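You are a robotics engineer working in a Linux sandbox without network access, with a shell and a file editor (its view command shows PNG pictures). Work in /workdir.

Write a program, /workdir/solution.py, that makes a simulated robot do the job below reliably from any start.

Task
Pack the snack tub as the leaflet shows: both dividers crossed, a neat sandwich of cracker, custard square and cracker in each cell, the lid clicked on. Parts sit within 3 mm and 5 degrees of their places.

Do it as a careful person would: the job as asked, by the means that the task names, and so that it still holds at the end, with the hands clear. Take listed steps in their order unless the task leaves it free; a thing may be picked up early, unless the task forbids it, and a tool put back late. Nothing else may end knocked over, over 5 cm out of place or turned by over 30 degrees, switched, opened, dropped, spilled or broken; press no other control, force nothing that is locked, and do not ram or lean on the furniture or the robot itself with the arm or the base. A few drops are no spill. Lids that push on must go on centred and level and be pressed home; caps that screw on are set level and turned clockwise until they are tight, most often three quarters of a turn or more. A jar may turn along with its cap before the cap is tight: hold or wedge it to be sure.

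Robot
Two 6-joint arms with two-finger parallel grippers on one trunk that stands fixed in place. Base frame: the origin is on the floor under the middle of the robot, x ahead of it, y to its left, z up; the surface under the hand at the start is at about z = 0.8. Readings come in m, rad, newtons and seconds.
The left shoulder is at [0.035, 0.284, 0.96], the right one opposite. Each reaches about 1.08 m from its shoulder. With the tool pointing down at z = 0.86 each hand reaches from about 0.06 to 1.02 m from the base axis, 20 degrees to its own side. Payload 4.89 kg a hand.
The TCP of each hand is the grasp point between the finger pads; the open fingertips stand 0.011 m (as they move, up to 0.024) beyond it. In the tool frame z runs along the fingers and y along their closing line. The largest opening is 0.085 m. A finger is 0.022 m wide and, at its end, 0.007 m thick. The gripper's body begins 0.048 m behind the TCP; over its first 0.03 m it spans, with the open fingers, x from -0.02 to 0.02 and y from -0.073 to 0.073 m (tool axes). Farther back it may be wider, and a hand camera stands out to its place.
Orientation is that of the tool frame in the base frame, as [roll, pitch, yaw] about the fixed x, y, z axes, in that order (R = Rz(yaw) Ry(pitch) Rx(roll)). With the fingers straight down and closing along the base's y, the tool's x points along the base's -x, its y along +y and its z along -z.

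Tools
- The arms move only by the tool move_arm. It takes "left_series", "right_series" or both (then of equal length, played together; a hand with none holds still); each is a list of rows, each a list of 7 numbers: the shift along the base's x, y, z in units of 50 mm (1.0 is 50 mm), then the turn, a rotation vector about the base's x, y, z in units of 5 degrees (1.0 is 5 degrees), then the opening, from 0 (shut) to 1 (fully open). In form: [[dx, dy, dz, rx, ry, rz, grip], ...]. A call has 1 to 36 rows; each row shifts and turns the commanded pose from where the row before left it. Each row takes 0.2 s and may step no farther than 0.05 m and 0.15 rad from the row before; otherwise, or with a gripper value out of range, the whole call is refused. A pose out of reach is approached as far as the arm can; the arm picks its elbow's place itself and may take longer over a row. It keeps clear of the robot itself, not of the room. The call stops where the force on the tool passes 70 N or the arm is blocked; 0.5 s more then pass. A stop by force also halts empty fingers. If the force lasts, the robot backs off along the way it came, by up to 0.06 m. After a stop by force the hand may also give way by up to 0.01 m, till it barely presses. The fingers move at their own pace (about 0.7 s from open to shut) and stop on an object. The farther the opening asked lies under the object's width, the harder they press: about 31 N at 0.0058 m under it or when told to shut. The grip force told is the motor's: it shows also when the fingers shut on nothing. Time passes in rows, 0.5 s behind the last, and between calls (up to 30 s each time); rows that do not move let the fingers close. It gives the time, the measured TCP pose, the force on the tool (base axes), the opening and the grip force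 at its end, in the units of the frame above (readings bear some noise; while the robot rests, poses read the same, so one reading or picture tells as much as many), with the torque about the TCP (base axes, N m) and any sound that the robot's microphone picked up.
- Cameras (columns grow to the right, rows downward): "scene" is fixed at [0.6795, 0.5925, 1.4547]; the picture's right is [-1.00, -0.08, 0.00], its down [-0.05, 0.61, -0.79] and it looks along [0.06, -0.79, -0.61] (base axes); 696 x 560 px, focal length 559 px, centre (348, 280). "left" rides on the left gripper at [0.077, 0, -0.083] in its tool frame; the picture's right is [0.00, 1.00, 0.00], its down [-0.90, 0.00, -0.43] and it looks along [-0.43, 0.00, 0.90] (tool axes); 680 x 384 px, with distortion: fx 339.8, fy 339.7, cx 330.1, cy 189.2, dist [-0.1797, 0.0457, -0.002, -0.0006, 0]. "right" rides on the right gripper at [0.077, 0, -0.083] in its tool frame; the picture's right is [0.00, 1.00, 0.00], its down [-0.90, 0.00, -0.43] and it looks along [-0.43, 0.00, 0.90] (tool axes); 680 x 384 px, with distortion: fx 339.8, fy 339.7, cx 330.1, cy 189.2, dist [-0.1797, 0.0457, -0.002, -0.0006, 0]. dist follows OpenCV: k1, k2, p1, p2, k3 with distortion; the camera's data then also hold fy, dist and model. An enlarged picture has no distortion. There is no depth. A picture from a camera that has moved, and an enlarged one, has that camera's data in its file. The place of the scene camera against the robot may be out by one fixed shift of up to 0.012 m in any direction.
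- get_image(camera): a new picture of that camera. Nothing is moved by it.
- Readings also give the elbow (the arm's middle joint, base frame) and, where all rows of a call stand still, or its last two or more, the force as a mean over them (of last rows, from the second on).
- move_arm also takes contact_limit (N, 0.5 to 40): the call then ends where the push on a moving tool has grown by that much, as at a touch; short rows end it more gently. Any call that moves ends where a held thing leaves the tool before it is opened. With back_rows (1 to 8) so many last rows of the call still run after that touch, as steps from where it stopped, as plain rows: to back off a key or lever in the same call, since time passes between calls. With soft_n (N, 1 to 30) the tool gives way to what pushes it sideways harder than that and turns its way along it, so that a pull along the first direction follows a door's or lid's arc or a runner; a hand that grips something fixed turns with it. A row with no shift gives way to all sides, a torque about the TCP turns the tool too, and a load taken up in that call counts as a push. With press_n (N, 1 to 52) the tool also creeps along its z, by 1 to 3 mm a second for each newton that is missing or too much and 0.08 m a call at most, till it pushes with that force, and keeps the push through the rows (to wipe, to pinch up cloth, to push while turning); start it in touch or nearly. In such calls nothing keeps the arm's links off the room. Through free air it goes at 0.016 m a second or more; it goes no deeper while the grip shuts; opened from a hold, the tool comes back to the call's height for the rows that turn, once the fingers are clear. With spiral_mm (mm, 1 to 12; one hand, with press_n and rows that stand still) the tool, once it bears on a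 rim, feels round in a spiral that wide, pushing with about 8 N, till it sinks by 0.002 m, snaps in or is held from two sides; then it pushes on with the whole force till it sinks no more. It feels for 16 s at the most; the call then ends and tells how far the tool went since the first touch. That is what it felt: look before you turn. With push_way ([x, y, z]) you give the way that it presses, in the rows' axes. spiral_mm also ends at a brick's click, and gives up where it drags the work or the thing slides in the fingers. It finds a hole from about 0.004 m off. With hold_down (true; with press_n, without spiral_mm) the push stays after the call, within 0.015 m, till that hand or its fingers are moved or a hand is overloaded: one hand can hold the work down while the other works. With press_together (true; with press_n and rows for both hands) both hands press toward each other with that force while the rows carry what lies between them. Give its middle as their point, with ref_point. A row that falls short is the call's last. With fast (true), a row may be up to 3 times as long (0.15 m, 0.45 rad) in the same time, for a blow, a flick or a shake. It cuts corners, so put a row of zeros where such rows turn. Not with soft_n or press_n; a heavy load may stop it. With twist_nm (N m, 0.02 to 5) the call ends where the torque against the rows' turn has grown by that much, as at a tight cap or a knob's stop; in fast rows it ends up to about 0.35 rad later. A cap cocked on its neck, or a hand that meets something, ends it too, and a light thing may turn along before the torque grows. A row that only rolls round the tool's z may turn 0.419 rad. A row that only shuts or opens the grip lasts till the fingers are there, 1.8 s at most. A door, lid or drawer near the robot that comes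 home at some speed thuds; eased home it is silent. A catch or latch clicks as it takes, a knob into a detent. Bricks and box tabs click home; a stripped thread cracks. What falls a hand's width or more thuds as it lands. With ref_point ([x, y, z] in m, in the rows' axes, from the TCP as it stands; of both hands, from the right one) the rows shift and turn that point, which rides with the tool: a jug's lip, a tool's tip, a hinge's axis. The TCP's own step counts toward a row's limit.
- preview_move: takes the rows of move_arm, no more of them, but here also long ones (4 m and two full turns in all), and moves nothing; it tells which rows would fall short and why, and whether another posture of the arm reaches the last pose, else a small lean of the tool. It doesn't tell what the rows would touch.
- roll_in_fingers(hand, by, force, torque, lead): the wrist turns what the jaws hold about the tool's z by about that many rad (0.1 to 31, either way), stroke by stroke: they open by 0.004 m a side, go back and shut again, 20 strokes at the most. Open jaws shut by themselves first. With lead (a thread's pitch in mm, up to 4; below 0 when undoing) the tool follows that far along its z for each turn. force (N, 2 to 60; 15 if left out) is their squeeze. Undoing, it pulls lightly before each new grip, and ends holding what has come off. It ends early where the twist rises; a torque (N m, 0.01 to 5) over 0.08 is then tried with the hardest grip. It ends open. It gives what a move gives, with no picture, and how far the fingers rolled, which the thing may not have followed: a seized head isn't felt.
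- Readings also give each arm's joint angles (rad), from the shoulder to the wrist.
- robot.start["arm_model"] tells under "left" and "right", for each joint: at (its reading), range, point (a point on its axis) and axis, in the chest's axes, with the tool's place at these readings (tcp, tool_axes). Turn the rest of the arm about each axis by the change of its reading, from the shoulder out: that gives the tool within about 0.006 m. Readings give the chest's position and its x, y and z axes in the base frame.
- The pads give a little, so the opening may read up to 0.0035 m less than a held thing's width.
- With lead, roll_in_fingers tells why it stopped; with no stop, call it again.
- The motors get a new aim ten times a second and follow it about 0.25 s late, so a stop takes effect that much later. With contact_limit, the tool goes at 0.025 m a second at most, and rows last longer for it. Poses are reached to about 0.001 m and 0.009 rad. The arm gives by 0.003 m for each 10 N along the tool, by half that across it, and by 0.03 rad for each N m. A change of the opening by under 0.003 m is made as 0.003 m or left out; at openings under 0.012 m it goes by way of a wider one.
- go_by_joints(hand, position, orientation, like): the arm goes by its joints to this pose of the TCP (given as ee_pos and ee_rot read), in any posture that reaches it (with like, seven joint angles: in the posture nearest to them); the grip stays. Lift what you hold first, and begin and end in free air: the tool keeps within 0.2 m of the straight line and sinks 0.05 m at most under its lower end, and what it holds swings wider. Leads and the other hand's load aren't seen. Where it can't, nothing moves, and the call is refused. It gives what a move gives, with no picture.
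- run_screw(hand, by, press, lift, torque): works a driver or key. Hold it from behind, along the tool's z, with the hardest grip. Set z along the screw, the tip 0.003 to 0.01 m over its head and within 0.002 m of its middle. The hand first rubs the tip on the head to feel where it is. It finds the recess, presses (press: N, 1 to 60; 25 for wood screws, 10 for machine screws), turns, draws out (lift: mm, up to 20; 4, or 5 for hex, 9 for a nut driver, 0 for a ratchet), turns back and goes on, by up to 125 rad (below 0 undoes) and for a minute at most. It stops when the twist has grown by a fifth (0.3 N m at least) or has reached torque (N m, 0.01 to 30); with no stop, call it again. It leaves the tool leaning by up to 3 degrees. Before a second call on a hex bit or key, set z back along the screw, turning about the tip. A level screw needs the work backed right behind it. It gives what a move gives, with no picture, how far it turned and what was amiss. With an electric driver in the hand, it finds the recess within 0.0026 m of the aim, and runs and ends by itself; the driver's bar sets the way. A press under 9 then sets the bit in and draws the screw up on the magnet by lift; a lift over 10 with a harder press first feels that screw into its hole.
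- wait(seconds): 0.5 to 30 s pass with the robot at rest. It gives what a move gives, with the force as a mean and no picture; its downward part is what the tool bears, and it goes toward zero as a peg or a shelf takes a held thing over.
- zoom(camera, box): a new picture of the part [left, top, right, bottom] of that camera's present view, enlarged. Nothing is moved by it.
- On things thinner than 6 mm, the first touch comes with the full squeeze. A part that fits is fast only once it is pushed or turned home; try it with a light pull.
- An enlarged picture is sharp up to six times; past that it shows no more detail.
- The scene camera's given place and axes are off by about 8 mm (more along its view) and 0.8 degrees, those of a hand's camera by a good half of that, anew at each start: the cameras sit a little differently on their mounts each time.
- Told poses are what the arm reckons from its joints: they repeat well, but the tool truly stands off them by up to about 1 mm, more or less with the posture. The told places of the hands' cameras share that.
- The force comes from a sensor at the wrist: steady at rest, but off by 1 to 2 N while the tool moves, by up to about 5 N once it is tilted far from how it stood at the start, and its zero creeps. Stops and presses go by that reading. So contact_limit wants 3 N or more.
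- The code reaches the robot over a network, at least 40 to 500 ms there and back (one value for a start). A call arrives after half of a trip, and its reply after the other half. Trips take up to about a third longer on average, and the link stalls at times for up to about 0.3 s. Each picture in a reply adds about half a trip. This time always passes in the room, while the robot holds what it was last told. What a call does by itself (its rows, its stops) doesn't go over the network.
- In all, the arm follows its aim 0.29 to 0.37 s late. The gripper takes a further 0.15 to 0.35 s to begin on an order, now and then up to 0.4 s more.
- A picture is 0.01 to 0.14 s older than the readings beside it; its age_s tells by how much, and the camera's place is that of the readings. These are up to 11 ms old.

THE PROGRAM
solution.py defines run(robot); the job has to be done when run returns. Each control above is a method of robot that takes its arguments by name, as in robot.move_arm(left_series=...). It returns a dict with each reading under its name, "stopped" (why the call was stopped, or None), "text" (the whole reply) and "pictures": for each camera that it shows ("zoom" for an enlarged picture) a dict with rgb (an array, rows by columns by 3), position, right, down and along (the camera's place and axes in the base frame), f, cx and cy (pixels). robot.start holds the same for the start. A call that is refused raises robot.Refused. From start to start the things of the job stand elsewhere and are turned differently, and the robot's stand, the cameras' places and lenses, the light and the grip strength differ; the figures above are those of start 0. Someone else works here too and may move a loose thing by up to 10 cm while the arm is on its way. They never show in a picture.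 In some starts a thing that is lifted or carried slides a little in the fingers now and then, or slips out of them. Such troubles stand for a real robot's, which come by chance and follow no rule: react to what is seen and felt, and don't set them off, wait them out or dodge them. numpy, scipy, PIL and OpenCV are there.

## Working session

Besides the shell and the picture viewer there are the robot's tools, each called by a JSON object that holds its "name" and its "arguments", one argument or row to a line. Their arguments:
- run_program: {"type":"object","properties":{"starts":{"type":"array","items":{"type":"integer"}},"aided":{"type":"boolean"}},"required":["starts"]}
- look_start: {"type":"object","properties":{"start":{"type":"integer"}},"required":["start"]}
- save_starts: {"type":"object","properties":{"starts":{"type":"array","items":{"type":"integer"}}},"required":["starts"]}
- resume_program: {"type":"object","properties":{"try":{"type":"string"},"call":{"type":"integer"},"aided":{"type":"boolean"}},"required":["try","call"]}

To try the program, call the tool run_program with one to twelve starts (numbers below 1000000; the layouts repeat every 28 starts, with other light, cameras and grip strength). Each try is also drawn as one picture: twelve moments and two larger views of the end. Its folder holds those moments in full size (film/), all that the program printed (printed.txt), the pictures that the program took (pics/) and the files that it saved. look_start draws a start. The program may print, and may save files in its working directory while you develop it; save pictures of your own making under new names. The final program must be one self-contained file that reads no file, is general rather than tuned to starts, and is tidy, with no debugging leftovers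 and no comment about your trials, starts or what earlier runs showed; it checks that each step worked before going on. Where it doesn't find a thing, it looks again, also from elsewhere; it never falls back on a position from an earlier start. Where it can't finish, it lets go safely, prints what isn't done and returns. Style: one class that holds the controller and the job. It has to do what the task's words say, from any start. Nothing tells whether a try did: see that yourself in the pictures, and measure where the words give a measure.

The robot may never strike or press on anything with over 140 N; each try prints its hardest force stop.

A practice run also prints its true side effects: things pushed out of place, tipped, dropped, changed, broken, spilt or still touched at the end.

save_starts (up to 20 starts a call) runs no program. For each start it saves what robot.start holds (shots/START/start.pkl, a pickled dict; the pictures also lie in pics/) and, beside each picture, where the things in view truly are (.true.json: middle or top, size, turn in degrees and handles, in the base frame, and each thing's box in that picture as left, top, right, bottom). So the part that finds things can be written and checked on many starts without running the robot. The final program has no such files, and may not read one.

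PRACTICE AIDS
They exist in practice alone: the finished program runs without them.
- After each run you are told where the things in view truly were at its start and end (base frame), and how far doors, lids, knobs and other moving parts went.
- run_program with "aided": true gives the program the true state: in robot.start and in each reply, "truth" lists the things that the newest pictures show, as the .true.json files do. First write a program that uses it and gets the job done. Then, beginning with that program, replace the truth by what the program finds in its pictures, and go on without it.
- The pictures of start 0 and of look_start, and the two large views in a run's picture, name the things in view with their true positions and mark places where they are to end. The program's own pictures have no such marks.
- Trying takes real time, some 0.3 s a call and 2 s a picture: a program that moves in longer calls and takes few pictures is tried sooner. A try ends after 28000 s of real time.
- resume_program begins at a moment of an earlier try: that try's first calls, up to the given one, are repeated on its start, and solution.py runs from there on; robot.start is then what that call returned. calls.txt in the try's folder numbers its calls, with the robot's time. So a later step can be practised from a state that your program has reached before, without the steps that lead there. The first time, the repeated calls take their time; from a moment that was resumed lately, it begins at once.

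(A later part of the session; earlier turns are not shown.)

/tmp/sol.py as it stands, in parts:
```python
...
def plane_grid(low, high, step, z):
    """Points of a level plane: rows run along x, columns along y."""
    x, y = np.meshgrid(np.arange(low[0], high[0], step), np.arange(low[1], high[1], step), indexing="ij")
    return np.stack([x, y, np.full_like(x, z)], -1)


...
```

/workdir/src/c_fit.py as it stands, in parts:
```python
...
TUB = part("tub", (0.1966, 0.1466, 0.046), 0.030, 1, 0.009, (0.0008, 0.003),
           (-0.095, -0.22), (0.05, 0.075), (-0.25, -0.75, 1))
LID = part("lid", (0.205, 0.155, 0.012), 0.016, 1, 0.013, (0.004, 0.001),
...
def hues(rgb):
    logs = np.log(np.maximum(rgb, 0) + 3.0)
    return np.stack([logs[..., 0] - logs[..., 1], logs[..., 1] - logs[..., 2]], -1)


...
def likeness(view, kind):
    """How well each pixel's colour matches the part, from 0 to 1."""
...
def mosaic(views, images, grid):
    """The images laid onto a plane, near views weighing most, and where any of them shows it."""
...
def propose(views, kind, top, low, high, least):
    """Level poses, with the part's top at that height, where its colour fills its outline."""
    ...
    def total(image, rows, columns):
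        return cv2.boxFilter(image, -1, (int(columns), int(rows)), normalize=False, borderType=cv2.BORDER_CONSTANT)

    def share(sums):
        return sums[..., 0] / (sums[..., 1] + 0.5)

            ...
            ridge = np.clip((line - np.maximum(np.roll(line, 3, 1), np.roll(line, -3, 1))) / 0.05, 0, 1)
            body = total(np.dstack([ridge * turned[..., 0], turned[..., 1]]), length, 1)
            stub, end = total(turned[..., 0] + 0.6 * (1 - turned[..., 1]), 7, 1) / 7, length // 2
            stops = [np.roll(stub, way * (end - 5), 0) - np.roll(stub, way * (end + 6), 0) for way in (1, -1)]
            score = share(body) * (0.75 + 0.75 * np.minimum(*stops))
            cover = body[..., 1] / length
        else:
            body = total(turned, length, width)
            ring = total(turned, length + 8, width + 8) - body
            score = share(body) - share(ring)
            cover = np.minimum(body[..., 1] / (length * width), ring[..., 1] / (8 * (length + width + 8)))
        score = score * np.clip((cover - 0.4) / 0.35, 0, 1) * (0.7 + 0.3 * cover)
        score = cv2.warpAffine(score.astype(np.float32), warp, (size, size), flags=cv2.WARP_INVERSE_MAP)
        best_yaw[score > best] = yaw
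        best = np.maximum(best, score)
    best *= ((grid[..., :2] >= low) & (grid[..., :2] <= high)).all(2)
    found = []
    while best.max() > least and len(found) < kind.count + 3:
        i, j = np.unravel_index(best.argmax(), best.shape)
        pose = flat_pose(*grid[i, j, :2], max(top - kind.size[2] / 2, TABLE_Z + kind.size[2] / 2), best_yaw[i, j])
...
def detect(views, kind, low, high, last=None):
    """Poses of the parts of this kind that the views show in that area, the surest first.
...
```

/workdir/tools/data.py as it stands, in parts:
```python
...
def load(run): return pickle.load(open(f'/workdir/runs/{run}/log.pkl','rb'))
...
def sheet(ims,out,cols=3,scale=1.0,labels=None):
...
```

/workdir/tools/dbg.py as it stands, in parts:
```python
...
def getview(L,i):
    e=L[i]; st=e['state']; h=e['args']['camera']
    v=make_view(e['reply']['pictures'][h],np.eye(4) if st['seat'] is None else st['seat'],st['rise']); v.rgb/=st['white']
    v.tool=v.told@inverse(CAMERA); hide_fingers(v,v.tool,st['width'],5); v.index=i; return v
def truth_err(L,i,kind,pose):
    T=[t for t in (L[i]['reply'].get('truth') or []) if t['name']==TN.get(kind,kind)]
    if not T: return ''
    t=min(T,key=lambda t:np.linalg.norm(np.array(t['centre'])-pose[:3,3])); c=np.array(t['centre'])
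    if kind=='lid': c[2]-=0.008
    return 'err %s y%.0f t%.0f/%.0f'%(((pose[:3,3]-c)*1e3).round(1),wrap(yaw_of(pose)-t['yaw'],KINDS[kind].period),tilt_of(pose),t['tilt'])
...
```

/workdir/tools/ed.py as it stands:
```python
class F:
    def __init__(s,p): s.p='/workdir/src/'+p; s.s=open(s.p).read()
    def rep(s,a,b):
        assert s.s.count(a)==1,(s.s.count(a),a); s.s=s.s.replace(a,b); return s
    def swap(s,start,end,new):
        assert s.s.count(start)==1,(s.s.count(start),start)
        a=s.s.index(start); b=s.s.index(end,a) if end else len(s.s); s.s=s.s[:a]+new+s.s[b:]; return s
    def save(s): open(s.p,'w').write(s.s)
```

{"name": "run_program", "arguments": {
  "starts": [0,2,19],
  "aided": true
}}

```text
start 0: the program ran to its end; ended at 1854 s after 897 calls; force stops 0; side effects: none; picture: runs/018_start0/film.png
truly, at the start (base frame, m): snack tub middle [0.894, -0.205, 0.823], turned 91.0 degrees; long divider middle [0.891, -0.437, 0.823], turned -104.0 degrees; short divider middle [0.836, -0.424, 0.823], turned -104.0 degrees; plain cracker middle [0.662, 0.111, 0.817], turned -90.0 degrees; plain cracker middle [0.732, 0.109, 0.817], turned -90.0 degrees; custard square middle [0.649, -0.247, 0.813], turned -93.0 degrees; plain cracker middle [0.66, 0.021, 0.817], turned -92.0 degrees; plain cracker middle [0.73, 0.019, 0.817], turned -93.0 degrees; custard square middle [0.74, -0.354, 0.813], turned -19.0 degrees; plain cracker middle [0.658, -0.069, 0.817], turned -92.0 degrees; plain cracker middle [0.728, -0.071, 0.817], turned -93.0 degrees; custard square middle [0.718, -0.471, 0.805], turned 70.0 degrees; plain cracker middle [0.657, -0.159, 0.817], turned -89.0 degrees; plain cracker middle [0.727, -0.161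, 0.817], turned -90.0 degrees; custard square middle [0.759, -0.254, 0.813], turned 168.0 degrees; snack tub lid middle [0.898, 0.083, 0.814], turned -87.0 degrees
truly, at the end (base frame, m): snack tub middle [0.892, -0.207, 0.823], turned 90.0 degrees; long divider middle [0.892, -0.207, 0.819], turned -90.0 degrees; short divider middle [0.892, -0.207, 0.819], turned 180.0 degrees; plain cracker middle [0.858, -0.158, 0.823], turned -180.0 degrees; plain cracker middle [0.857, -0.158, 0.807], turned -89.0 degrees; plain cracker middle [0.857, -0.255, 0.823], turned 90.0 degrees; custard square middle [0.929, -0.159, 0.815], turned 0.0 degrees; plain cracker middle [0.929, -0.256, 0.823], turned -180.0 degrees; custard square middle [0.858, -0.255, 0.815], turned 90.0 degrees; plain cracker middle [0.928, -0.159, 0.807], turned -90.0 degrees; custard square middle [0.855, -0.158, 0.815], turned 180.0 degrees; snack tub lid middle [0.892, -0.207, 0.852], turned -90.0 degrees; custard board middle [0.685, -0.316, 0.804], turned -93.0 degrees
  caught at -0.0004
long divider [0. 0.] off [ 0.  -0.7 -0.3] -0.0 0.4 tub moved [0.1 0. ]
  caught at 0.0368
  caught at 0.0224
  caught at 0.0212
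  caught at 0.0206
  caught at 0.0194
Looking again: the short divider doesn't go in.
  caught at 0.0216
  caught at 0.021
  caught at 0.0145
  caught at 0.0139
  caught at -0.0004
short divider [0. 0.] off [-0.  0. -0.] 0.0 0.1 tub moved [-0.9 -0.1]
   touch False 0.0032
cracker [-0.0485 -0.036 ] off [-1.  -0.7  1.5] 0.8 2.9 tub moved [-0.9 -0.2]
   touch False 0.0032
cracker [-0.0485  0.036 ] off [ 0.1 -0.5 -1.1] 0.3 1.1 tub moved [0.  0.2]
   touch False 0.0032
cracker [ 0.0485 -0.036 ] off [ 0.6  0.1 -1.2] 0.4 2.1 tub moved [-0.  -0.2]
   touch False 0.0032
cracker [0.0485 0.036 ] off [ 0.4 -0.3  0.3] 0.9 2.3 tub moved [0.1 0.1]
   slid? custard square [-0.9  0.  -2.2] 2.2 0.92 0.99
   touch False 0.0
custard square [-0.0485 -0.036 ] off [ 0.6 -0.7 -0.6] 0.1 1.2 tub moved [-0.  -0.1]
   touch True 0.0005
custard square [-0.0485  0.036 ] off [-0.5 -0.5  0.3] 0.1 0.4 tub moved [-0.  -0.1]
   touch False 0.0
custard square [ 0.0485 -0.036 ] off [-0.4  0.4 -1.1] 0.5 0.5 tub moved [-0.   0.2]
   slid? custard square [ 1.3  0.  -0.4] 3.2 0.89 0.96
   touch False 0.0
custard square [0.0485 0.036 ] off [ 1.2 -0.3  0.7] 0.2 2.7 tub moved [-0.  -0.2]
   touch False 0.0
Looking again: the arm was stopped: stopped in row 17 (right hand): the held thing left the tool; the commanded pose is now the measured one.
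cracker [-0.0485 -0.036 ] off [-0.6  0.1 -2.5] 0.2 1.9 tub moved [-0.2  0.3]
   touch False 0.0
cracker [-0.0485  0.036 ] off [ 0.3 -0.8 -1.6] -0.3 1.4 tub moved [-0.7  0. ]
   touch False 0.0
cracker [ 0.0485 -0.036 ] off [-0.1 -0.2 -2. ] 0.5 2.7 tub moved [ 1.3 -0.3]
   touch False 0.0
cracker [0.0485 0.036 ] off [-0.7  0.1 -0.3] 0.4 0.8 tub moved [1.2 0.3]
   slid? lid [ 0.3  1.7 -4.7] 0.5 0.34 0.86
  caught at 0.0067
  caught at 0.0055
  caught at 0.0031
   pressed 20.93 snap
   weight 4.21

start 2: the program ran to its end; ended at 1285 s after 690 calls; force stops 0; side effects: none; picture: runs/018_start2/film.png
truly, at the start (base frame, m): snack tub middle [0.941, -0.07, 0.823], turned -92.0 degrees; long divider middle [0.955, -0.303, 0.823], turned -105.0 degrees; short divider middle [0.901, -0.288, 0.823], turned -105.0 degrees; plain cracker middle [0.678, 0.25, 0.817], turned -88.0 degrees; plain cracker middle [0.748, 0.25, 0.817], turned -88.0 degrees; custard square middle [0.797, -0.31, 0.812], turned 83.0 degrees; plain cracker middle [0.678, 0.16, 0.817], turned -91.0 degrees; plain cracker middle [0.748, 0.16, 0.817], turned -92.0 degrees; custard square middle [0.725, -0.246, 0.813], turned 85.0 degrees; plain cracker middle [0.679, 0.07, 0.817], turned -90.0 degrees; plain cracker middle [0.749, 0.07, 0.817], turned -92.0 degrees; custard square middle [0.749, -0.412, 0.805], turned -86.0 degrees; plain cracker middle [0.679, -0.02, 0.817], turned -87.0 degrees; plain cracker middle [0.749, -0.02, 0.817], turned -89.0 degrees; custard square middle [0.679, -0.148, 0.813], turned -129.0 degrees; snack tub lid middle [0.931, 0.184, 0.814], turned -63.0 degrees
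truly, at the end (base frame, m): snack tub middle [0.886, -0.075, 0.823], turned -83.0 degrees; long divider middle [0.886, -0.075, 0.819], turned -83.0 degrees; short divider middle [0.886, -0.075, 0.819], turned 7.0 degrees; plain cracker middle [0.738, 0.267, 0.817], turned -87.0 degrees; custard square middle [0.844, -0.031, 0.815], turned 97.0 degrees; plain cracker middle [0.845, -0.031, 0.807], turned -83.0 degrees; plain cracker middle [0.74, 0.177, 0.817], turned -91.0 degrees; custard square middle [0.856, -0.127, 0.815], turned 96.0 degrees; plain cracker middle [0.856, -0.127, 0.807], turned -83.0 degrees; plain cracker middle [0.788, 0.044, 0.811], turned -160.0 degrees; custard square middle [0.917, -0.023, 0.815], turned -83.0 degrees; plain cracker middle [0.914, -0.023, 0.807], turned -83.0 degrees; custard square middle [0.928, -0.119, 0.815], turned -83.0 degrees; snack tub lid middle [0.931, 0.184, 0.814], turned -63.0 degrees; custard board middle [0.738, -0.2, 0.804], turned -96.0 degrees; lid middle [1.008, -0.567, 1.008], turned 100.0 degrees
  caught at -0.0004
long divider [0. 0.] off [-0.   0.1 -0.2] 0.1 0.2 tub moved [ 0.1 -0.1]
  caught at 0.015
  caught at 0.0008
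short divider [0. 0.] off [0.  0.5 0.8] 0.1 0.1 tub moved [-0.1  0.2]
   touch False 0.0032
cracker [-0.0485 -0.036 ] off [0.2 0.6 1.2] 0.7 2.0 tub moved [-0.3  0. ]
   touch False 0.0032
cracker [-0.0485  0.036 ] off [-0.6  0.   0.5] 0.0 1.7 tub moved [-1.   0.1]
   slid? cracker [ 2.1 -0.  -3.7] 2.9 0.4 0.95
   touch False 0.0032
cracker [ 0.0485 -0.036 ] off [ 2.   0.5 -0.8] 1.0 1.9 tub moved [-0.1  0.1]
Looking again: the arm was stopped: stopped in row 11 (right hand): the held thing left the tool; the commanded pose is now the measured one.
   touch False 0.0032
cracker [0.0485 0.036 ] off [-1.2  0.3 -0.4] 0.9 0.4 tub moved [ 0.6 -0.2]
   touch False 0.0
custard square [-0.0485 -0.036 ] off [-1.   0.2  0.2] -0.3 0.3 tub moved [-0.   0.4]
   touch False 0.0
custard square [-0.0485  0.036 ] off [-0.5 -0.5  0.4] -0.6 0.5 tub moved [-0.2 -0.1]
   touch True 0.0005
custard square [ 0.0485 -0.036 ] off [-1.2  0.   0.5] 0.0 1.4 tub moved [0.  0.1]
   touch True 0.0
custard square [0.0485 0.036 ] off [-0.4  0.1  0.7] 0.0 0.8 tub moved [-0.  -0.1]
Looking again: the cracker has moved.
Looking again: the tub is not in sight.
Looking again: the tub is not in sight.
Looking again: the tub is not in sight.
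Looking again: the tub is not in sight.
Looking again: the tub is not in sight.
  File "solution.py", line 1341, in run
  File "solution.py", line 1301, in run
  File "solution.py", line 1295, in run
  File "solution.py", line 1287, in pack
RuntimeError: the cracker could not be put in its place

start 19: the program ran to its end; ended at 1611 s after 800 calls; force stops 0; side effects: none; picture: runs/018_start19/film.png
truly, at the start (base frame, m): snack tub middle [0.91, -0.147, 0.823], turned -180.0 degrees; long divider middle [0.889, -0.448, 0.823], turned -79.0 degrees; short divider middle [0.834, -0.459, 0.823], turned -79.0 degrees; plain cracker middle [0.665, 0.149, 0.817], turned -88.0 degrees; plain cracker middle [0.735, 0.15, 0.817], turned -88.0 degrees; custard square middle [0.692, -0.401, 0.813], turned -82.0 degrees; plain cracker middle [0.666, 0.059, 0.817], turned -91.0 degrees; plain cracker middle [0.736, 0.06, 0.817], turned -92.0 degrees; custard square middle [0.739, -0.485, 0.81], turned -99.0 degrees; plain cracker middle [0.667, -0.031, 0.817], turned -90.0 degrees; plain cracker middle [0.737, -0.03, 0.817], turned -92.0 degrees; custard square middle [0.667, -0.269, 0.813], turned 134.0 degrees; plain cracker middle [0.667, -0.121, 0.817], turned -87.0 degrees; plain cracker middle [0.737, -0.12, 0.817], turned -89.0 degrees; custard square middle [0.614, -0.447, 0.813], turned 80.0 degrees; snack tub lid middle [0.904, 0.084, 0.814], turned -98.0 degrees
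truly, at the end (base frame, m): snack tub middle [0.871, -0.207, 0.823], turned 171.0 degrees; long divider middle [0.872, -0.207, 0.819], turned -9.0 degrees; short divider middle [0.871, -0.207, 0.819], turned -100.0 degrees; plain cracker middle [0.913, -0.251, 0.823], turned -9.0 degrees; custard square middle [0.914, -0.25, 0.815], turned -100.0 degrees; plain cracker middle [0.829, -0.162, 0.823], turned -99.0 degrees; plain cracker middle [0.829, -0.164, 0.807], turned -9.0 degrees; plain cracker middle [0.819, -0.234, 0.823], turned -99.0 degrees; custard square middle [0.83, -0.164, 0.815], turned 81.0 degrees; plain cracker middle [0.818, -0.235, 0.807], turned -9.0 degrees; plain cracker middle [0.913, -0.25, 0.807], turned -9.0 degrees; custard square middle [0.818, -0.234, 0.815], turned 80.0 degrees; snack tub lid middle [0.871, -0.207, 0.852], turned -9.0 degrees; custard board middle [0.672, -0.367, 0.804], turned -88.0 degrees
  caught at -0.0004
long divider [0. 0.] off [ 0.  -0.2 -0.5] 0.1 0.0 tub moved [-0.  -0.1]
  caught at -0.0004
short divider [0. 0.] off [ 0.  -0.2  1.1] -0.1 0.2 tub moved [-0.2  0.1]
   touch False 0.0032
cracker [-0.0485 -0.036 ] off [-0.3 -0.7  0.2] 0.5 1.8 tub moved [ 0.1 -0.2]
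   slid? cracker [-1.   0.  -1.5] 1.1 0.87 0.9
   touch False 0.0032
cracker [-0.0485  0.036 ] off [-0.8  0.2  0.1] 1.2 2.5 tub moved [0.  0.1]
   touch True 0.0032
cracker [ 0.0485 -0.036 ] off [-0.2 -0.4 -1.2] 0.7 1.3 tub moved [ 1.1 -0.1]
   touch False 0.0032
cracker [0.0485 0.036 ] off [0.1 0.2 1.2] 0.1 2.8 tub moved [ 0.3 -0. ]
   touch False 0.0
custard square [-0.0485 -0.036 ] off [ 0.3 -0.7  0.4] -0.7 3.6 tub moved [-0.   0.1]
   touch True 0.0011
custard square [-0.0485  0.036 ] off [-0.8 -0.4 -0.4] 0.5 1.6 tub moved [-0.3 -0. ]
   touch False 0.0
custard square [ 0.0485 -0.036 ] off [-0.2 -0.2  0.4] 0.3 1.5 tub moved [ 0.3 -0. ]
   touch True 0.0
custard square [0.0485 0.036 ] off [0.5 0.7 0.6] 0.0 0.4 tub moved [-0. -0.]
   touch True 0.0
cracker [-0.0485 -0.036 ] off [ 0.3 -0.9 -0.8] 0.8 1.6 tub moved [ 0.2 -0.1]
   touch False 0.0
cracker [-0.0485  0.036 ] off [ 0.8  0.1 -0.3] 0.2 1.0 tub moved [-0.  0.]
   touch False 0.0
cracker [ 0.0485 -0.036 ] off [-0.1  0.2 -0.4] 0.4 1.3 tub moved [0.1 0. ]
   touch False 0.0
Looking again: no cracker is in sight.
cracker [0.0485 0.036 ] off [ 0.9  0.2 -1.5] 0.2 2.5 tub moved [-0.4 -0.1]
  caught at 0.0031
   pressed 22.06 snap
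   weight 3.99
```

```bash
cd /workdir; cat > tools/ev.py <<'E'
"""events of a run: stops, sounds, and the first call of each survey"""
from dbg import *
L=load(sys.argv[1]); prev=''
for i,e in enumerate(L):
    r=e['reply']; st=e.get('stack',[])
    if r.get('stopped') or r.get('heard'):
        h='left' if 'left_series' in e['args'] else 'right'
        print(i,'/'.join(st[-4:]),np.array(r[h+'_ee_pos']),'w %.1f'%(r[h+'_gripper_width']*1e3),(r['stopped'] or '')[:75],r.get('heard') or '')
    tag=st[2] if len(st)>2 and st[1]=='pack' else ''
    if tag!=prev and tag in('empty_hands','survey'): print(i,tag)
    prev=tag
E
cd tools; python3 ev.py 018_start2; python3 ev.py 018_start0;  python3 ev.py 018_start19; python3 dbg.py 018_start2 moved | tail -30
```

```text
396 line_up/carry/travel/move [ 0.8191 -0.0155  0.8785] w 57.3 stopped in row 11 (right hand): the held thing left the tool; the commanded 
397 empty_hands
401 survey
601 empty_hands
605 survey
619 empty_hands
623 survey
637 empty_hands
641 survey
655 empty_hands
659 survey
673 empty_hands
677 survey
242 empty_hands
251 survey
518 pack/fetch/pick/set_opening [ 0.6486 -0.2464  0.8283] w 56.3 stopped in row 1 (right hand): the held thing left the tool; the commanded  
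629 pack/fetch/pick/set_opening [ 0.7627 -0.2544  0.828 ] w 53.1 stopped in row 1 (right hand): the held thing left the tool; the commanded  
705 line_up/carry/travel/move [ 0.929  -0.2558  0.8768] w 56.8 stopped in row 17 (right hand): the held thing left the tool; the commanded 
706 empty_hands
710 survey
890 run/pack/close_lid/push [ 0.887  -0.2071  0.8744] w 69.9  snap
704 empty_hands
708 survey
793 run/pack/close_lid/push [ 0.8713 -0.2074  0.8689] w 70.0  snap
596 locate/look_round custard square [ 0.935 -0.139  0.815] -82.0 0
597 fetch/pick plain cracker [0.678 0.25  0.817] -88.0 0
597 fetch/pick plain cracker [0.748 0.25  0.817] -88.0 0
597 fetch/pick plain cracker [0.748 0.16  0.817] -92.0 0
597 fetch/pick custard square [ 0.863 -0.149  0.815] 98.0 0
597 fetch/pick plain cracker [ 0.863 -0.149  0.807] -82.0 0
597 fetch/pick plain cracker [ 0.934 -0.139  0.807] -82.0 0
597 fetch/pick custard square [ 0.935 -0.139  0.815] -82.0 0
598 fetch/pick plain cracker [0.678 0.25  0.817] -88.0 0
598 fetch/pick plain cracker [0.748 0.25  0.817] -88.0 0
598 fetch/pick plain cracker [0.748 0.16  0.817] -92.0 0
598 fetch/pick custard square [ 0.863 -0.149  0.815] 98.0 0
598 fetch/pick plain cracker [ 0.863 -0.149  0.807] -82.0 0
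598 fetch/pick plain cracker [ 0.934 -0.139  0.807] -82.0 0
598 fetch/pick custard square [ 0.935 -0.139  0.815] -82.0 0
599 fetch/pick snack tub [ 0.886 -0.074  0.823] -83.0 0
599 fetch/pick long divider [ 0.886 -0.074  0.819] -83.0 0
599 fetch/pick short divider [ 0.886 -0.074  0.819] 7.0 0
599 fetch/pick plain cracker [0.668 0.265 0.817] -87.0 0
599 fetch/pick plain cracker [0.738 0.267 0.817] -87.0 0
599 fetch/pick custard square [ 0.845 -0.03   0.815] 97.0 0
599 fetch/pick plain cracker [ 0.845 -0.03   0.807] -83.0 0
599 fetch/pick plain cracker [0.74  0.177 0.817] -91.0 0
599 fetch/pick custard square [ 0.856 -0.125  0.815] 96.0 0
599 fetch/pick plain cracker [ 0.856 -0.125  0.807] -84.0 0
599 fetch/pick plain cracker [0.788 0.044 0.811] -160.0 15
599 fetch/pick custard square [ 0.917 -0.021  0.815] -84.0 0
599 fetch/pick plain cracker [ 0.927 -0.118  0.807] -84.0 0
599 fetch/pick plain cracker [ 0.914 -0.022  0.807] -83.0 0
599 fetch/pick custard square [ 0.928 -0.118  0.815] -84.0 0
```

```bash
cd /workdir/tools; python3 dbg.py 018_start2 list 388 400; python3 dbg.py 018_start2 list 591 603; python3 dbg.py 018_start2 show 594 596 598 600 611 613
```

```text
388 IMG pick/_look
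      pick cracker sup 0.77 str 0.74 seen 1.00 g-0.2 [0.7493 0.0716 0.8165] 87.95 err [ 0.3  1.6 -0.5] y-0 t1/0
      pick cracker sup 0.99 str 0.96 seen 1.00 g-0.1 [0.7492 0.0709 0.8163] 87.92 err [ 0.2  0.9 -0.7] y-0 t1/0
389 pick/travel/move 5 [0.7487 0.0694 0.8423] F [1.0, 0.2, -0.1] w 69.2 0.1N 
390 IMG pick/_look
      pick cracker sup 1.00 str 0.94 seen 1.00 g-0.3 [0.7493 0.0714 0.8163] 87.76 err [ 0.3  1.4 -0.7] y-0 t1/0
      pick cracker sup 0.97 str 0.93 seen 1.00 g-0.3 [0.7492 0.0707 0.8167] 87.82 err [ 0.2  0.7 -0.3] y-0 t1/0
391 fetch/pick/move 2 [0.7488 0.0702 0.8427] F [1.8, -0.1, 0.0] w 69.2 0.0N 
392 pack/fetch/pick 4 [0.7489 0.0702 0.8339] F [0.8, 0.3, 0.3] w 69.2 0.0N 
393 fetch/pick/set_opening 1 [0.7487 0.0702 0.8343] F [0.3, 0.3, 1.0] w 60.1 9.1N 
394 fetch/pick/move 4 [0.7486 0.0701 0.848 ] F [1.1, 0.1, -1.2] w 60.1 9.3N 
395 IMG pick/_look
      measure_load cracker sup 0.97 str 0.94 seen 0.60 g-0.4 [0.749  0.0703 0.831 ] 87.56 err [1.  0.3 1. ] y-0 t1/0
      measure_load cracker sup 1.00 str 0.97 seen 0.58 g-0.1 [0.7491 0.0722 0.8286] 87.57 err [ 1.1  2.2 -1.4] y-0 t2/0
396 carry/travel/move 16 [ 0.8191 -0.0155  0.8785] F [1.1, 0.4, -0.5] w 57.3 0.1N stopped in row 11 (right hand): the held thing left the tool; the comm
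397 pack/empty_hands/set_opening 1 [ 0.8191 -0.0156  0.8785] F [0.9, 0.6, -0.6] w 62.4 0.0N 
398 pack/empty_hands/move 3 [ 0.8193 -0.0156  0.8887] F [1.1, 0.2, -0.9] w 62.4 0.0N 
399 pack/empty_hands/set_opening 1 [0.4598 0.5003 1.0789] F [0.0, 0.5, -0.3] w 85.3 0.0N 
591 look_round/travel/move 17 [ 0.8826 -0.121   0.9569] F [1.0, 0.6, -0.1] w 85.3 0.1N 
592 IMG look_round/_look
593 look_round/travel/move 9 [0.7864 0.0375 0.9002] F [1.5, 0.7, 0.0] w 85.3 0.1N 
594 IMG look_round/_look
595 look_round/travel/move 25 [0.8049 0.0065 0.9004] F [1.0, 0.4, -0.3] w 85.3 0.1N 
596 IMG look_round/_look
      detect cracker sup 0.97 str 0.96 seen 1.00 g-0.2 [0.7935 0.0212 0.8116] 13.80 err [0.5 0.2 0.6] y-0 t17/17
597 pick/travel/move 12 [0.7953 0.0216 0.8651] F [1.4, 0.7, 0.1] w 69.2 0.1N 
598 IMG pick/_look
      pick cracker sup 1.00 str 0.96 seen 1.00 g-0.2 [0.7934 0.0212 0.8116] 13.66 err [0.4 0.2 0.6] y-0 t17/17
      pick cracker sup 0.98 str 0.96 seen 1.00 g-0.1 [0.7935 0.0212 0.8115] 13.76 err [0.5 0.2 0.5] y-0 t17/17
599 pick/travel/move 5 [0.7963 0.0203 0.8422] F [2.5, -2.5, 5.6] w 73.2 3.7N 
600 IMG pick/_look
      pick cracker sup 0.37 str 0.35 seen 1.00 g0.2 [0.7962 0.0252 0.8104] 16.57 err [  8.2 -18.8  -0.6] y-3 t17/15
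601 pack/empty_hands/set_opening 1 [0.797  0.0209 0.8455] F [2.3, 1.4, 2.5] w 81.2 0.9N 
602 pack/empty_hands/move 7 [0.7948 0.0217 0.8811] F [1.4, 0.6, -0.8] w 78.8 0.1N Traceback (most recent call last):
  File "/workdir/tools/dbg.py", line 45, in <module>
    else: show(L,n)
          ~~~~^^^^^
  File "/workdir/tools/dbg.py", line 30, in show
    v=getview(L,i); fits=[(KINDS[n['kind']],n['pose']) for e in L[i:i+2] for n in e['notes'] if i in n['views']]
  File "/workdir/tools/dbg.py", line 8, in getview
    e=L[i]; st=e['state']; h=e['args']['camera']
               ~^^^^^^^^^
KeyError: 'state'
```

View /workdir/view/a.png

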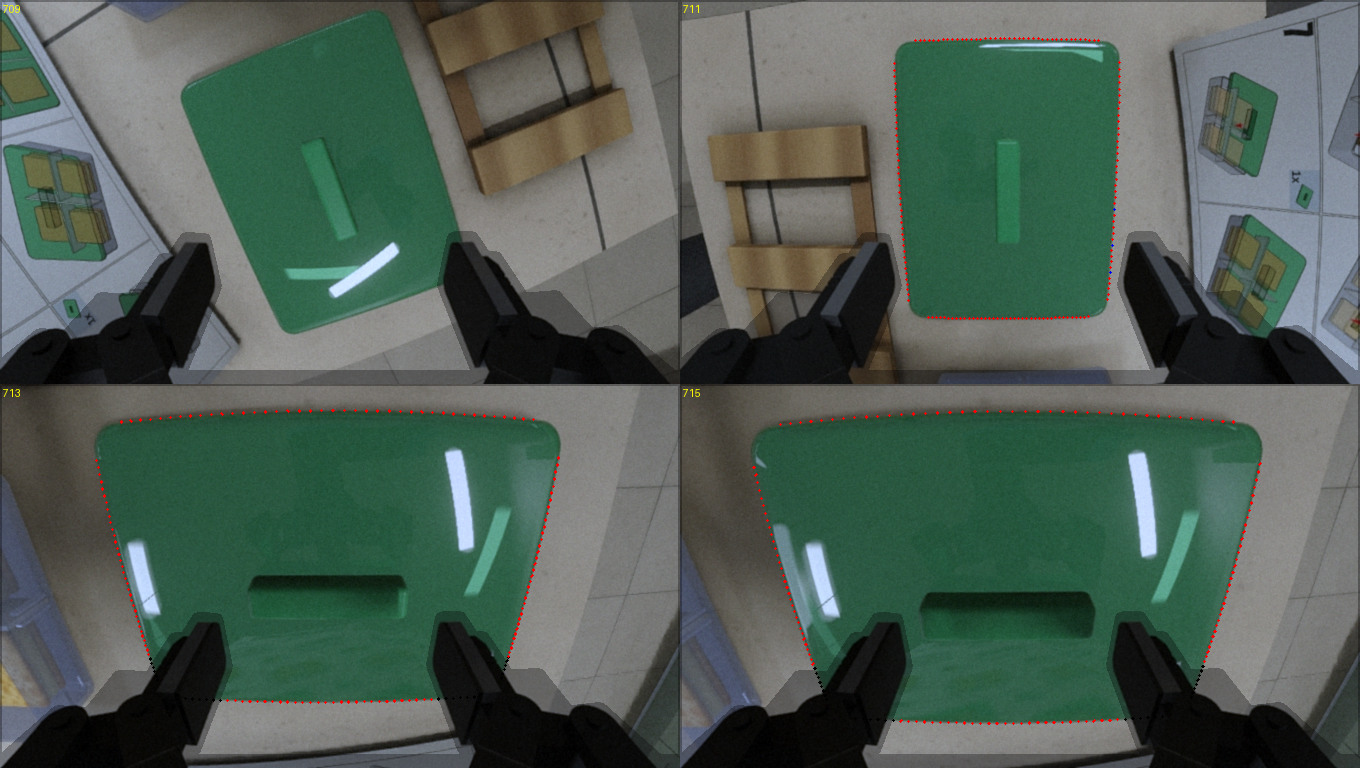

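```bash
cd /workdir/tools; python3 dbg.py 018_start2 fits 604 619 | cut -c1-130; python3 dbg.py 018_start2 show 594 596 598 600 612 614
```

```text
607 IMG scan/_look
609 IMG scan/_look
612 IMG scan/_look
614 IMG scan/_look
616 IMG scan/_look
618 IMG scan/_look
      detect tub sup 0.41 str 0.23 seen 0.83 g0.0 [ 0.8889 -0.091   0.823 ] 97.02 err [  2.9 -16.    0. ] y0 t0/0
      detect tub sup 0.14 str 0.09 seen 0.58 g-0.0 [ 0.8861 -0.8038  0.823 ] 31.30 err [   0.1 -728.8    0. ] y-66 t0/0
      detect tub sup 0.40 str 0.25 seen 0.73 g0.2 [ 0.9153 -0.0966  0.823 ] 7.69 err [ 29.3 -21.6   0. ] y-89 t0/0
```

View /workdir/view/a.png

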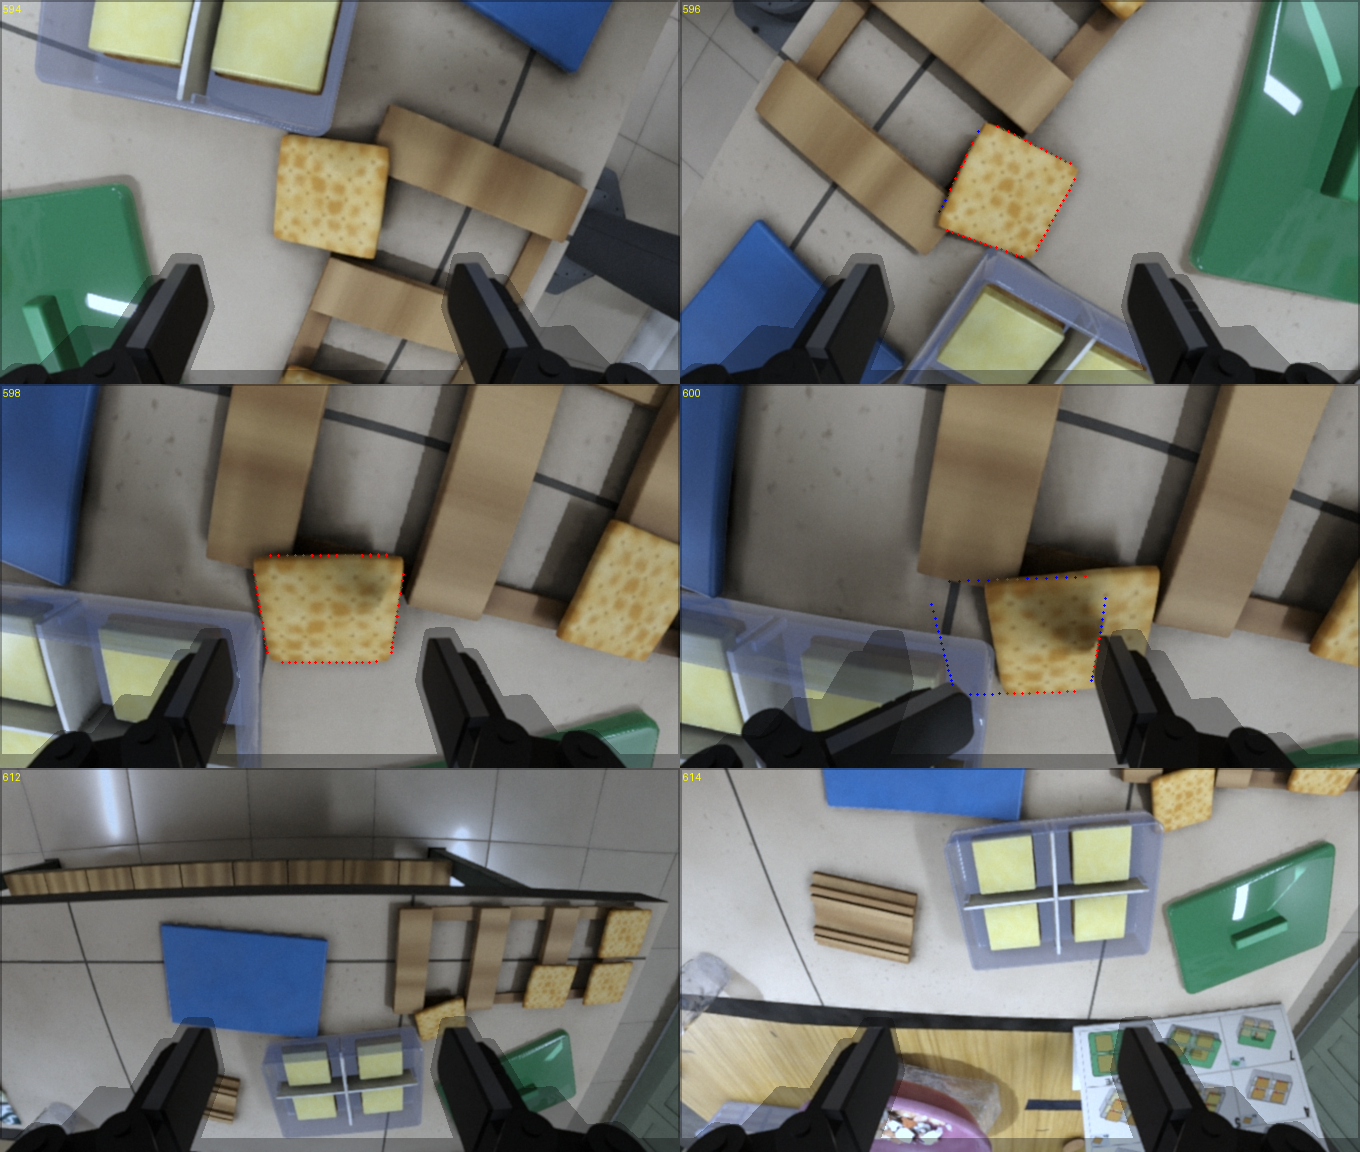

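```bash
cd /workdir; python3 - <<'E'
import sys; sys.path.insert(0,'tools')
from ed import F
f=F('c_fit.py')
f.rep('''            ring = total(turned, length + 8, width + 8) - body
            score = share(body) - share(ring)
''','''            ring = total(turned, length + 8, width + 8) - body
            contents = total(turned, length - 10, width - 10) if kind is TUB else 0.0
            score = share(body - contents) - share(ring)
''')
f.save()
E
cat > tools/t_x.py <<'E'
from dbg import *
import time
for run in ['018_start2','018_start0','018_start19']:
    L=load(run); groups=[]; prev=False
    for i,e in enumerate(L):
        s='survey' in e.get('stack',[])
        if s and not prev: groups.append([])
        if s and e['call']=='get_image': groups[-1].append(i)
        prev=s
    for g in groups[:3]:
        V=[getview(L,i) for i in g]; t=time.time()
        P=propose(V,TUB,TUB.top,np.array([0.45,-0.8]),np.array([1.08,0.45]),0.15)
        D=detect(V,TUB,np.array([0.45,-0.8]),np.array([1.08,0.45]))
        print(run,g[0],[(round(s,2),truth_err(L,g[3],'tub',p)) for s,p in P[:3]],'=>',[truth_err(L,g[3],'tub',p) for p in D],round(time.time()-t,1))
E
cd tools; python3 t_x.py; cat t_det.py | head -40
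```

```text
018_start2 40 [(0.51, 'err [-18.2   4.8   0. ] y2 t0/0')] => ['err [1.2 0.4 0. ] y0 t0/0'] 0.9
018_start2 403 [(0.28, 'err [-4.2  2.8  0. ] y-3 t0/0')] => ['err [1.4 0.  0. ] y0 t0/0'] 0.9
018_start2 607 [(0.19, 'err [0.8 5.8 0. ] y-2 t0/0')] => ['err [0.6 0.5 0. ] y0 t0/0'] 0.8
018_start0 40 [(0.53, 'err [-3.2 -4.2  0. ] y4 t0/0')] => ['err [ 1.4 -0.5  0. ] y0 t0/0'] 0.8
018_start0 253 [(0.49, 'err [-3.2 -2.2  0. ] y-1 t0/0')] => ['err [1.  0.2 0. ] y-0 t0/0'] 0.9
018_start0 712 [(0.22, 'err [-11.2 -33.2   0. ] y-90 t0/0')] => [] 0.8
018_start19 40 [(0.47, 'err [-7.2 -2.2  0. ] y0 t0/0')] => ['err [0.1 0.4 0. ] y0 t0/0'] 0.8
018_start19 710 [(0.17, 'err [43.8  1.8  0. ] y-90 t0/0')] => [] 0.8
import sys; sys.path.insert(0,'tools')
from t_fit import *
for s in STARTS:
    L=load(f'007_start{s}'); V=prep(G,L,seats,s,'survey'); out=[]
    t0=time.time()
    for name,kind in NAME.items():
        if kind.thin and name=='long divider':
            for v in V: hide_part(v,TUB,tub,5)
        T=[tpose(t) for t in L[0]['things'] if t['name']==name]
        F=detect(V,kind,(0.5,-0.75),(1.08,0.42))
        if kind is TUB: tub=F[0][1]
        good=[];false=[]
        for q,p in F:
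            d=[gap(p,t) for t in T]; i=np.argmin(d)
            if d[i]<0.012: good.append((q,d[i]*1e3,abs(p[2,3]-T[i][2,3])*1e3,abs(wrap(yaw_of(p)-yaw_of(T[i]),kind.period))))
            else: false.append((round(q,2),*p[:2,3].round(2).tolist()))
        good=np.array(good).reshape(-1,4)
        out.append('%s %d q%.2f %.0fmm z%.0f %.0fd %s'%((kind.name[:5],len(good),good[:,0].min(),*good[:,1:].max(0),false[:1] or '') if len(good) else (kind.name,0,0,0,0,0,false)))
    print(s,' | '.join(out),'%.0fs'%(time.time()-t0))
```

```bash
cd /workdir/tools; cat > t_x.py <<'E'
from dbg import *
ims=[]
for run,g0 in [('018_start0',712),('018_start19',710)]:
    L=load(run); g=[i for i in range(g0,g0+14) if L[i]['call']=='get_image' and 'survey' in L[i]['stack']]
    V=[getview(L,i) for i in g]
    grid=plane_grid((0.7,-0.4),(1.05,0.0),0.001,TUB.top)
    rgb=np.dstack([mosaic(V,[np.ascontiguousarray(v.rgb[...,c]) for v in V],grid)[0] for c in range(3)])
    a=mosaic(V,[likeness(v,TUB) for v in V],grid)[0]
    h=hues(cv2.GaussianBlur(rgb,(0,0),1.5))
    ims+=[rgb,np.dstack([a*255]*3),np.dstack([128+600*h[...,0],128+0*a,128-600*h[...,1]])]
sheet(ims,'a.png',3,1.0)
E
python3 t_x.py
```

```text
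(no output)
```

View /workdir/view/a.png

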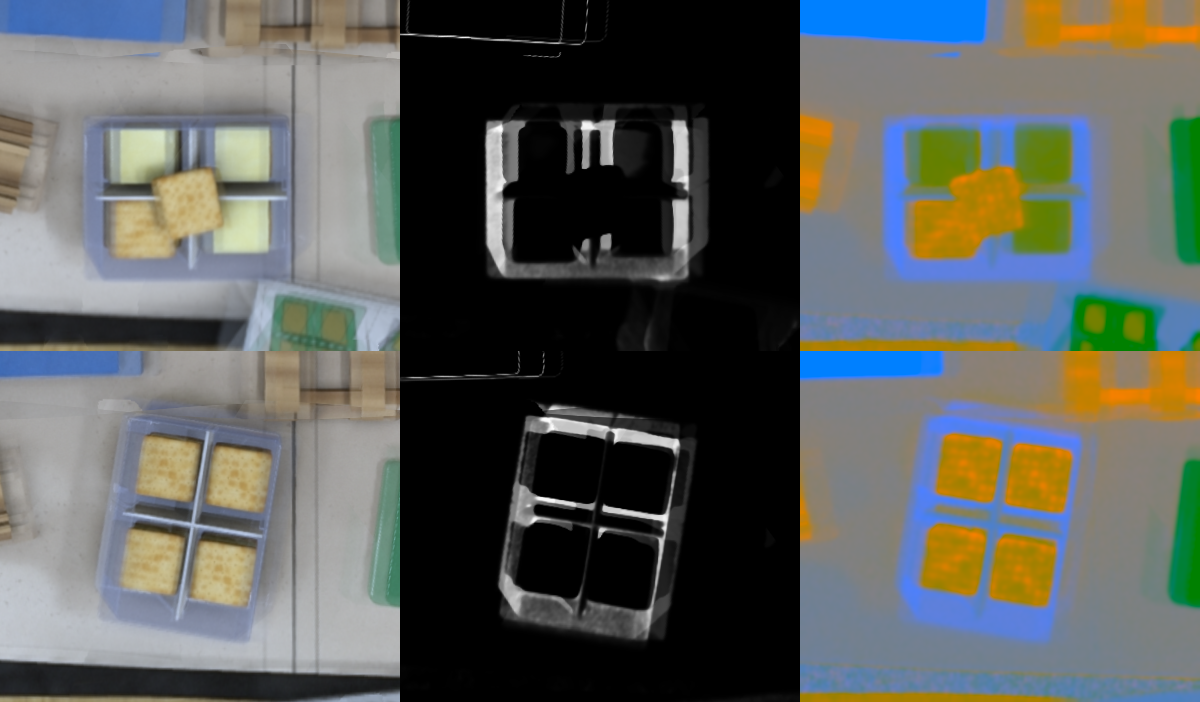

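```bash
cd /workdir/tools; python3 - <<'E'
from ed import F
F('c_fit.py').rep("(-0.095, -0.22), (0.05, 0.075)","(-0.115, -0.28), (0.07, 0.135)").save()
E
cat > t_x.py <<'E'
from dbg import *
import time
for run in ['018_start2','018_start0','018_start19','016_start1']:
    L=load(run); groups=[]; prev=False
    for i,e in enumerate(L):
        s='survey' in e.get('stack',[])
        if s and not prev: groups.append([])
        if s and e['call']=='get_image': groups[-1].append(i)
        prev=s
    for g in groups[:3]:
        V=[getview(L,i) for i in g]; t=time.time()
        P=propose(V,TUB,TUB.top,np.array([0.45,-0.8]),np.array([1.08,0.45]),0.15)
        D=detect(V,TUB,np.array([0.45,-0.8]),np.array([1.08,0.45]))
        print(run,g[0],[(round(s,2),truth_err(L,g[3],'tub',p)) for s,p in P[:3]],'=>',[truth_err(L,g[3],'tub',p) for p in D],round(time.time()-t,1))
for run,a,b in [('018_start0',680,700),('018_start19',695,705)]:
    L=load(run)
    for i in range(a,b):
        if 'sits_right' in L[i].get('stack',[]) and L[i]['notes']:
            print(run,i)
            for n in L[i]['notes']: print('   ',n['kind'],'sup %.2f str %.2f seen %.2f'%(n['support'],n['strength'],n['seen']),n['prior'][:3,3],n['pose'][:3,3],truth_err(L,i,n['kind'],n['pose']))
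E
python3 t_x.py
```

```text
018_start2 40 [(0.42, 'err [-6.2  4.8  0. ] y2 t0/0'), (0.16, 'err [-110.2 -671.2    0. ] y57 t0/0')] => ['err [1.2 0.4 0. ] y0 t0/0'] 0.9
018_start2 403 [(0.23, 'err [-4.2  2.8  0. ] y-3 t0/0'), (0.15, 'err [  -8.2 -645.2    0. ] y-78 t0/0')] => ['err [1.4 0.  0. ] y0 t0/0'] 0.8
018_start2 607 [(0.16, 'err [-7.2  1.8  0. ] y-7 t0/0'), (0.15, 'err [ -55.2 -666.2    0. ] y48 t0/0')] => ['err [0.6 0.5 0. ] y0 t0/0'] 0.9
018_start0 40 [(0.47, 'err [-7.2 -4.2  0. ] y4 t0/0')] => ['err [ 1.4 -0.5  0. ] y0 t0/0'] 0.7
018_start0 253 [(0.43, 'err [-11.2  -6.2   0. ] y-1 t0/0'), (0.16, 'err [108.8 -30.2   0. ] y-86 t0/0')] => ['err [1.  0.2 0. ] y-0 t0/0'] 0.9
018_start0 712 [(0.17, 'err [ 4.8 -5.2  0. ] y-0 t0/0')] => ['err [ 1.4 -0.6 -0. ] y0 t0/0'] 0.8
018_start19 40 [(0.39, 'err [-11.2  -2.2   0. ] y0 t0/0')] => ['err [0.1 0.4 0. ] y0 t0/0'] 0.7
018_start19 710 [] => [] 0.7
016_start1 40 [(0.6, 'err [-11.2  -0.2   0. ] y1 t0/0'), (0.19, 'err [ -15.2 -760.2    0. ] y-79 t0/0')] => ['err [-0.5  0.4 -0. ] y-0 t0/0'] 0.8
016_start1 724 [(0.19, 'err [   8.8 -745.2    0. ] y-79 t0/0'), (0.16, 'err [-7.2 -1.2  0. ] y1 t0/0')] => ['err [-1.6 -0.4 -0. ] y-0 t0/0'] 0.8
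018_start0 691
    tub sup 1.00 str 0.74 seen 0.93 [ 0.8951 -0.2088  0.823 ] [ 0.895  -0.2088  0.823 ] err [ 1.  -0.8 -0. ] y-0 t0/0
    tub sup 1.00 str 0.74 seen 0.93 [ 0.8929 -0.207   0.823 ] [ 0.895  -0.2088  0.823 ] err [ 1.  -0.8  0. ] y-0 t0/0
    cracker sup 0.96 str 0.95 seen 0.88 [ 0.9329 -0.2569  0.8166] [ 0.9317 -0.2572  0.8199] err [ 0.7 -0.2 -3.1] y-0 t3/0
018_start19 703
    tub sup 1.00 str 0.77 seen 0.87 [ 0.8712 -0.2065  0.823 ] [ 0.8714 -0.2065  0.823 ] err [0.4 0.5 0. ] y1 t0/0
    tub sup 0.51 str 0.39 seen 0.85 [ 0.8371 -0.2006  0.823 ] [ 0.8424 -0.2266  0.823 ] err [-28.6 -19.6  -0. ] y-89 t0/0
    cracker sup 0.99 str 0.98 seen 0.75 [ 0.8292 -0.1606  0.8166] [ 0.8293 -0.162   0.8222] err [ 0.3  1.  -0.8] y-0 t1/0
    cracker sup 0.94 str 0.93 seen 0.73 [ 0.9252 -0.1766  0.8166] [ 0.9259 -0.1779  0.8203] err [ 0.9  1.1 -2.7] y1 t3/0
    cracker sup 0.98 str 0.97 seen 0.75 [ 0.8172 -0.2366  0.8166] [ 0.8184 -0.2344  0.8212] err [ 0.4 -0.4 -1.8] y0 t2/0
    cracker sup 0.99 str 0.98 seen 0.75 [ 0.9132 -0.2526  0.8166] [ 0.9136 -0.2504  0.8209] err [ 0.6  0.6 -2.1] y-0 t1/0
```

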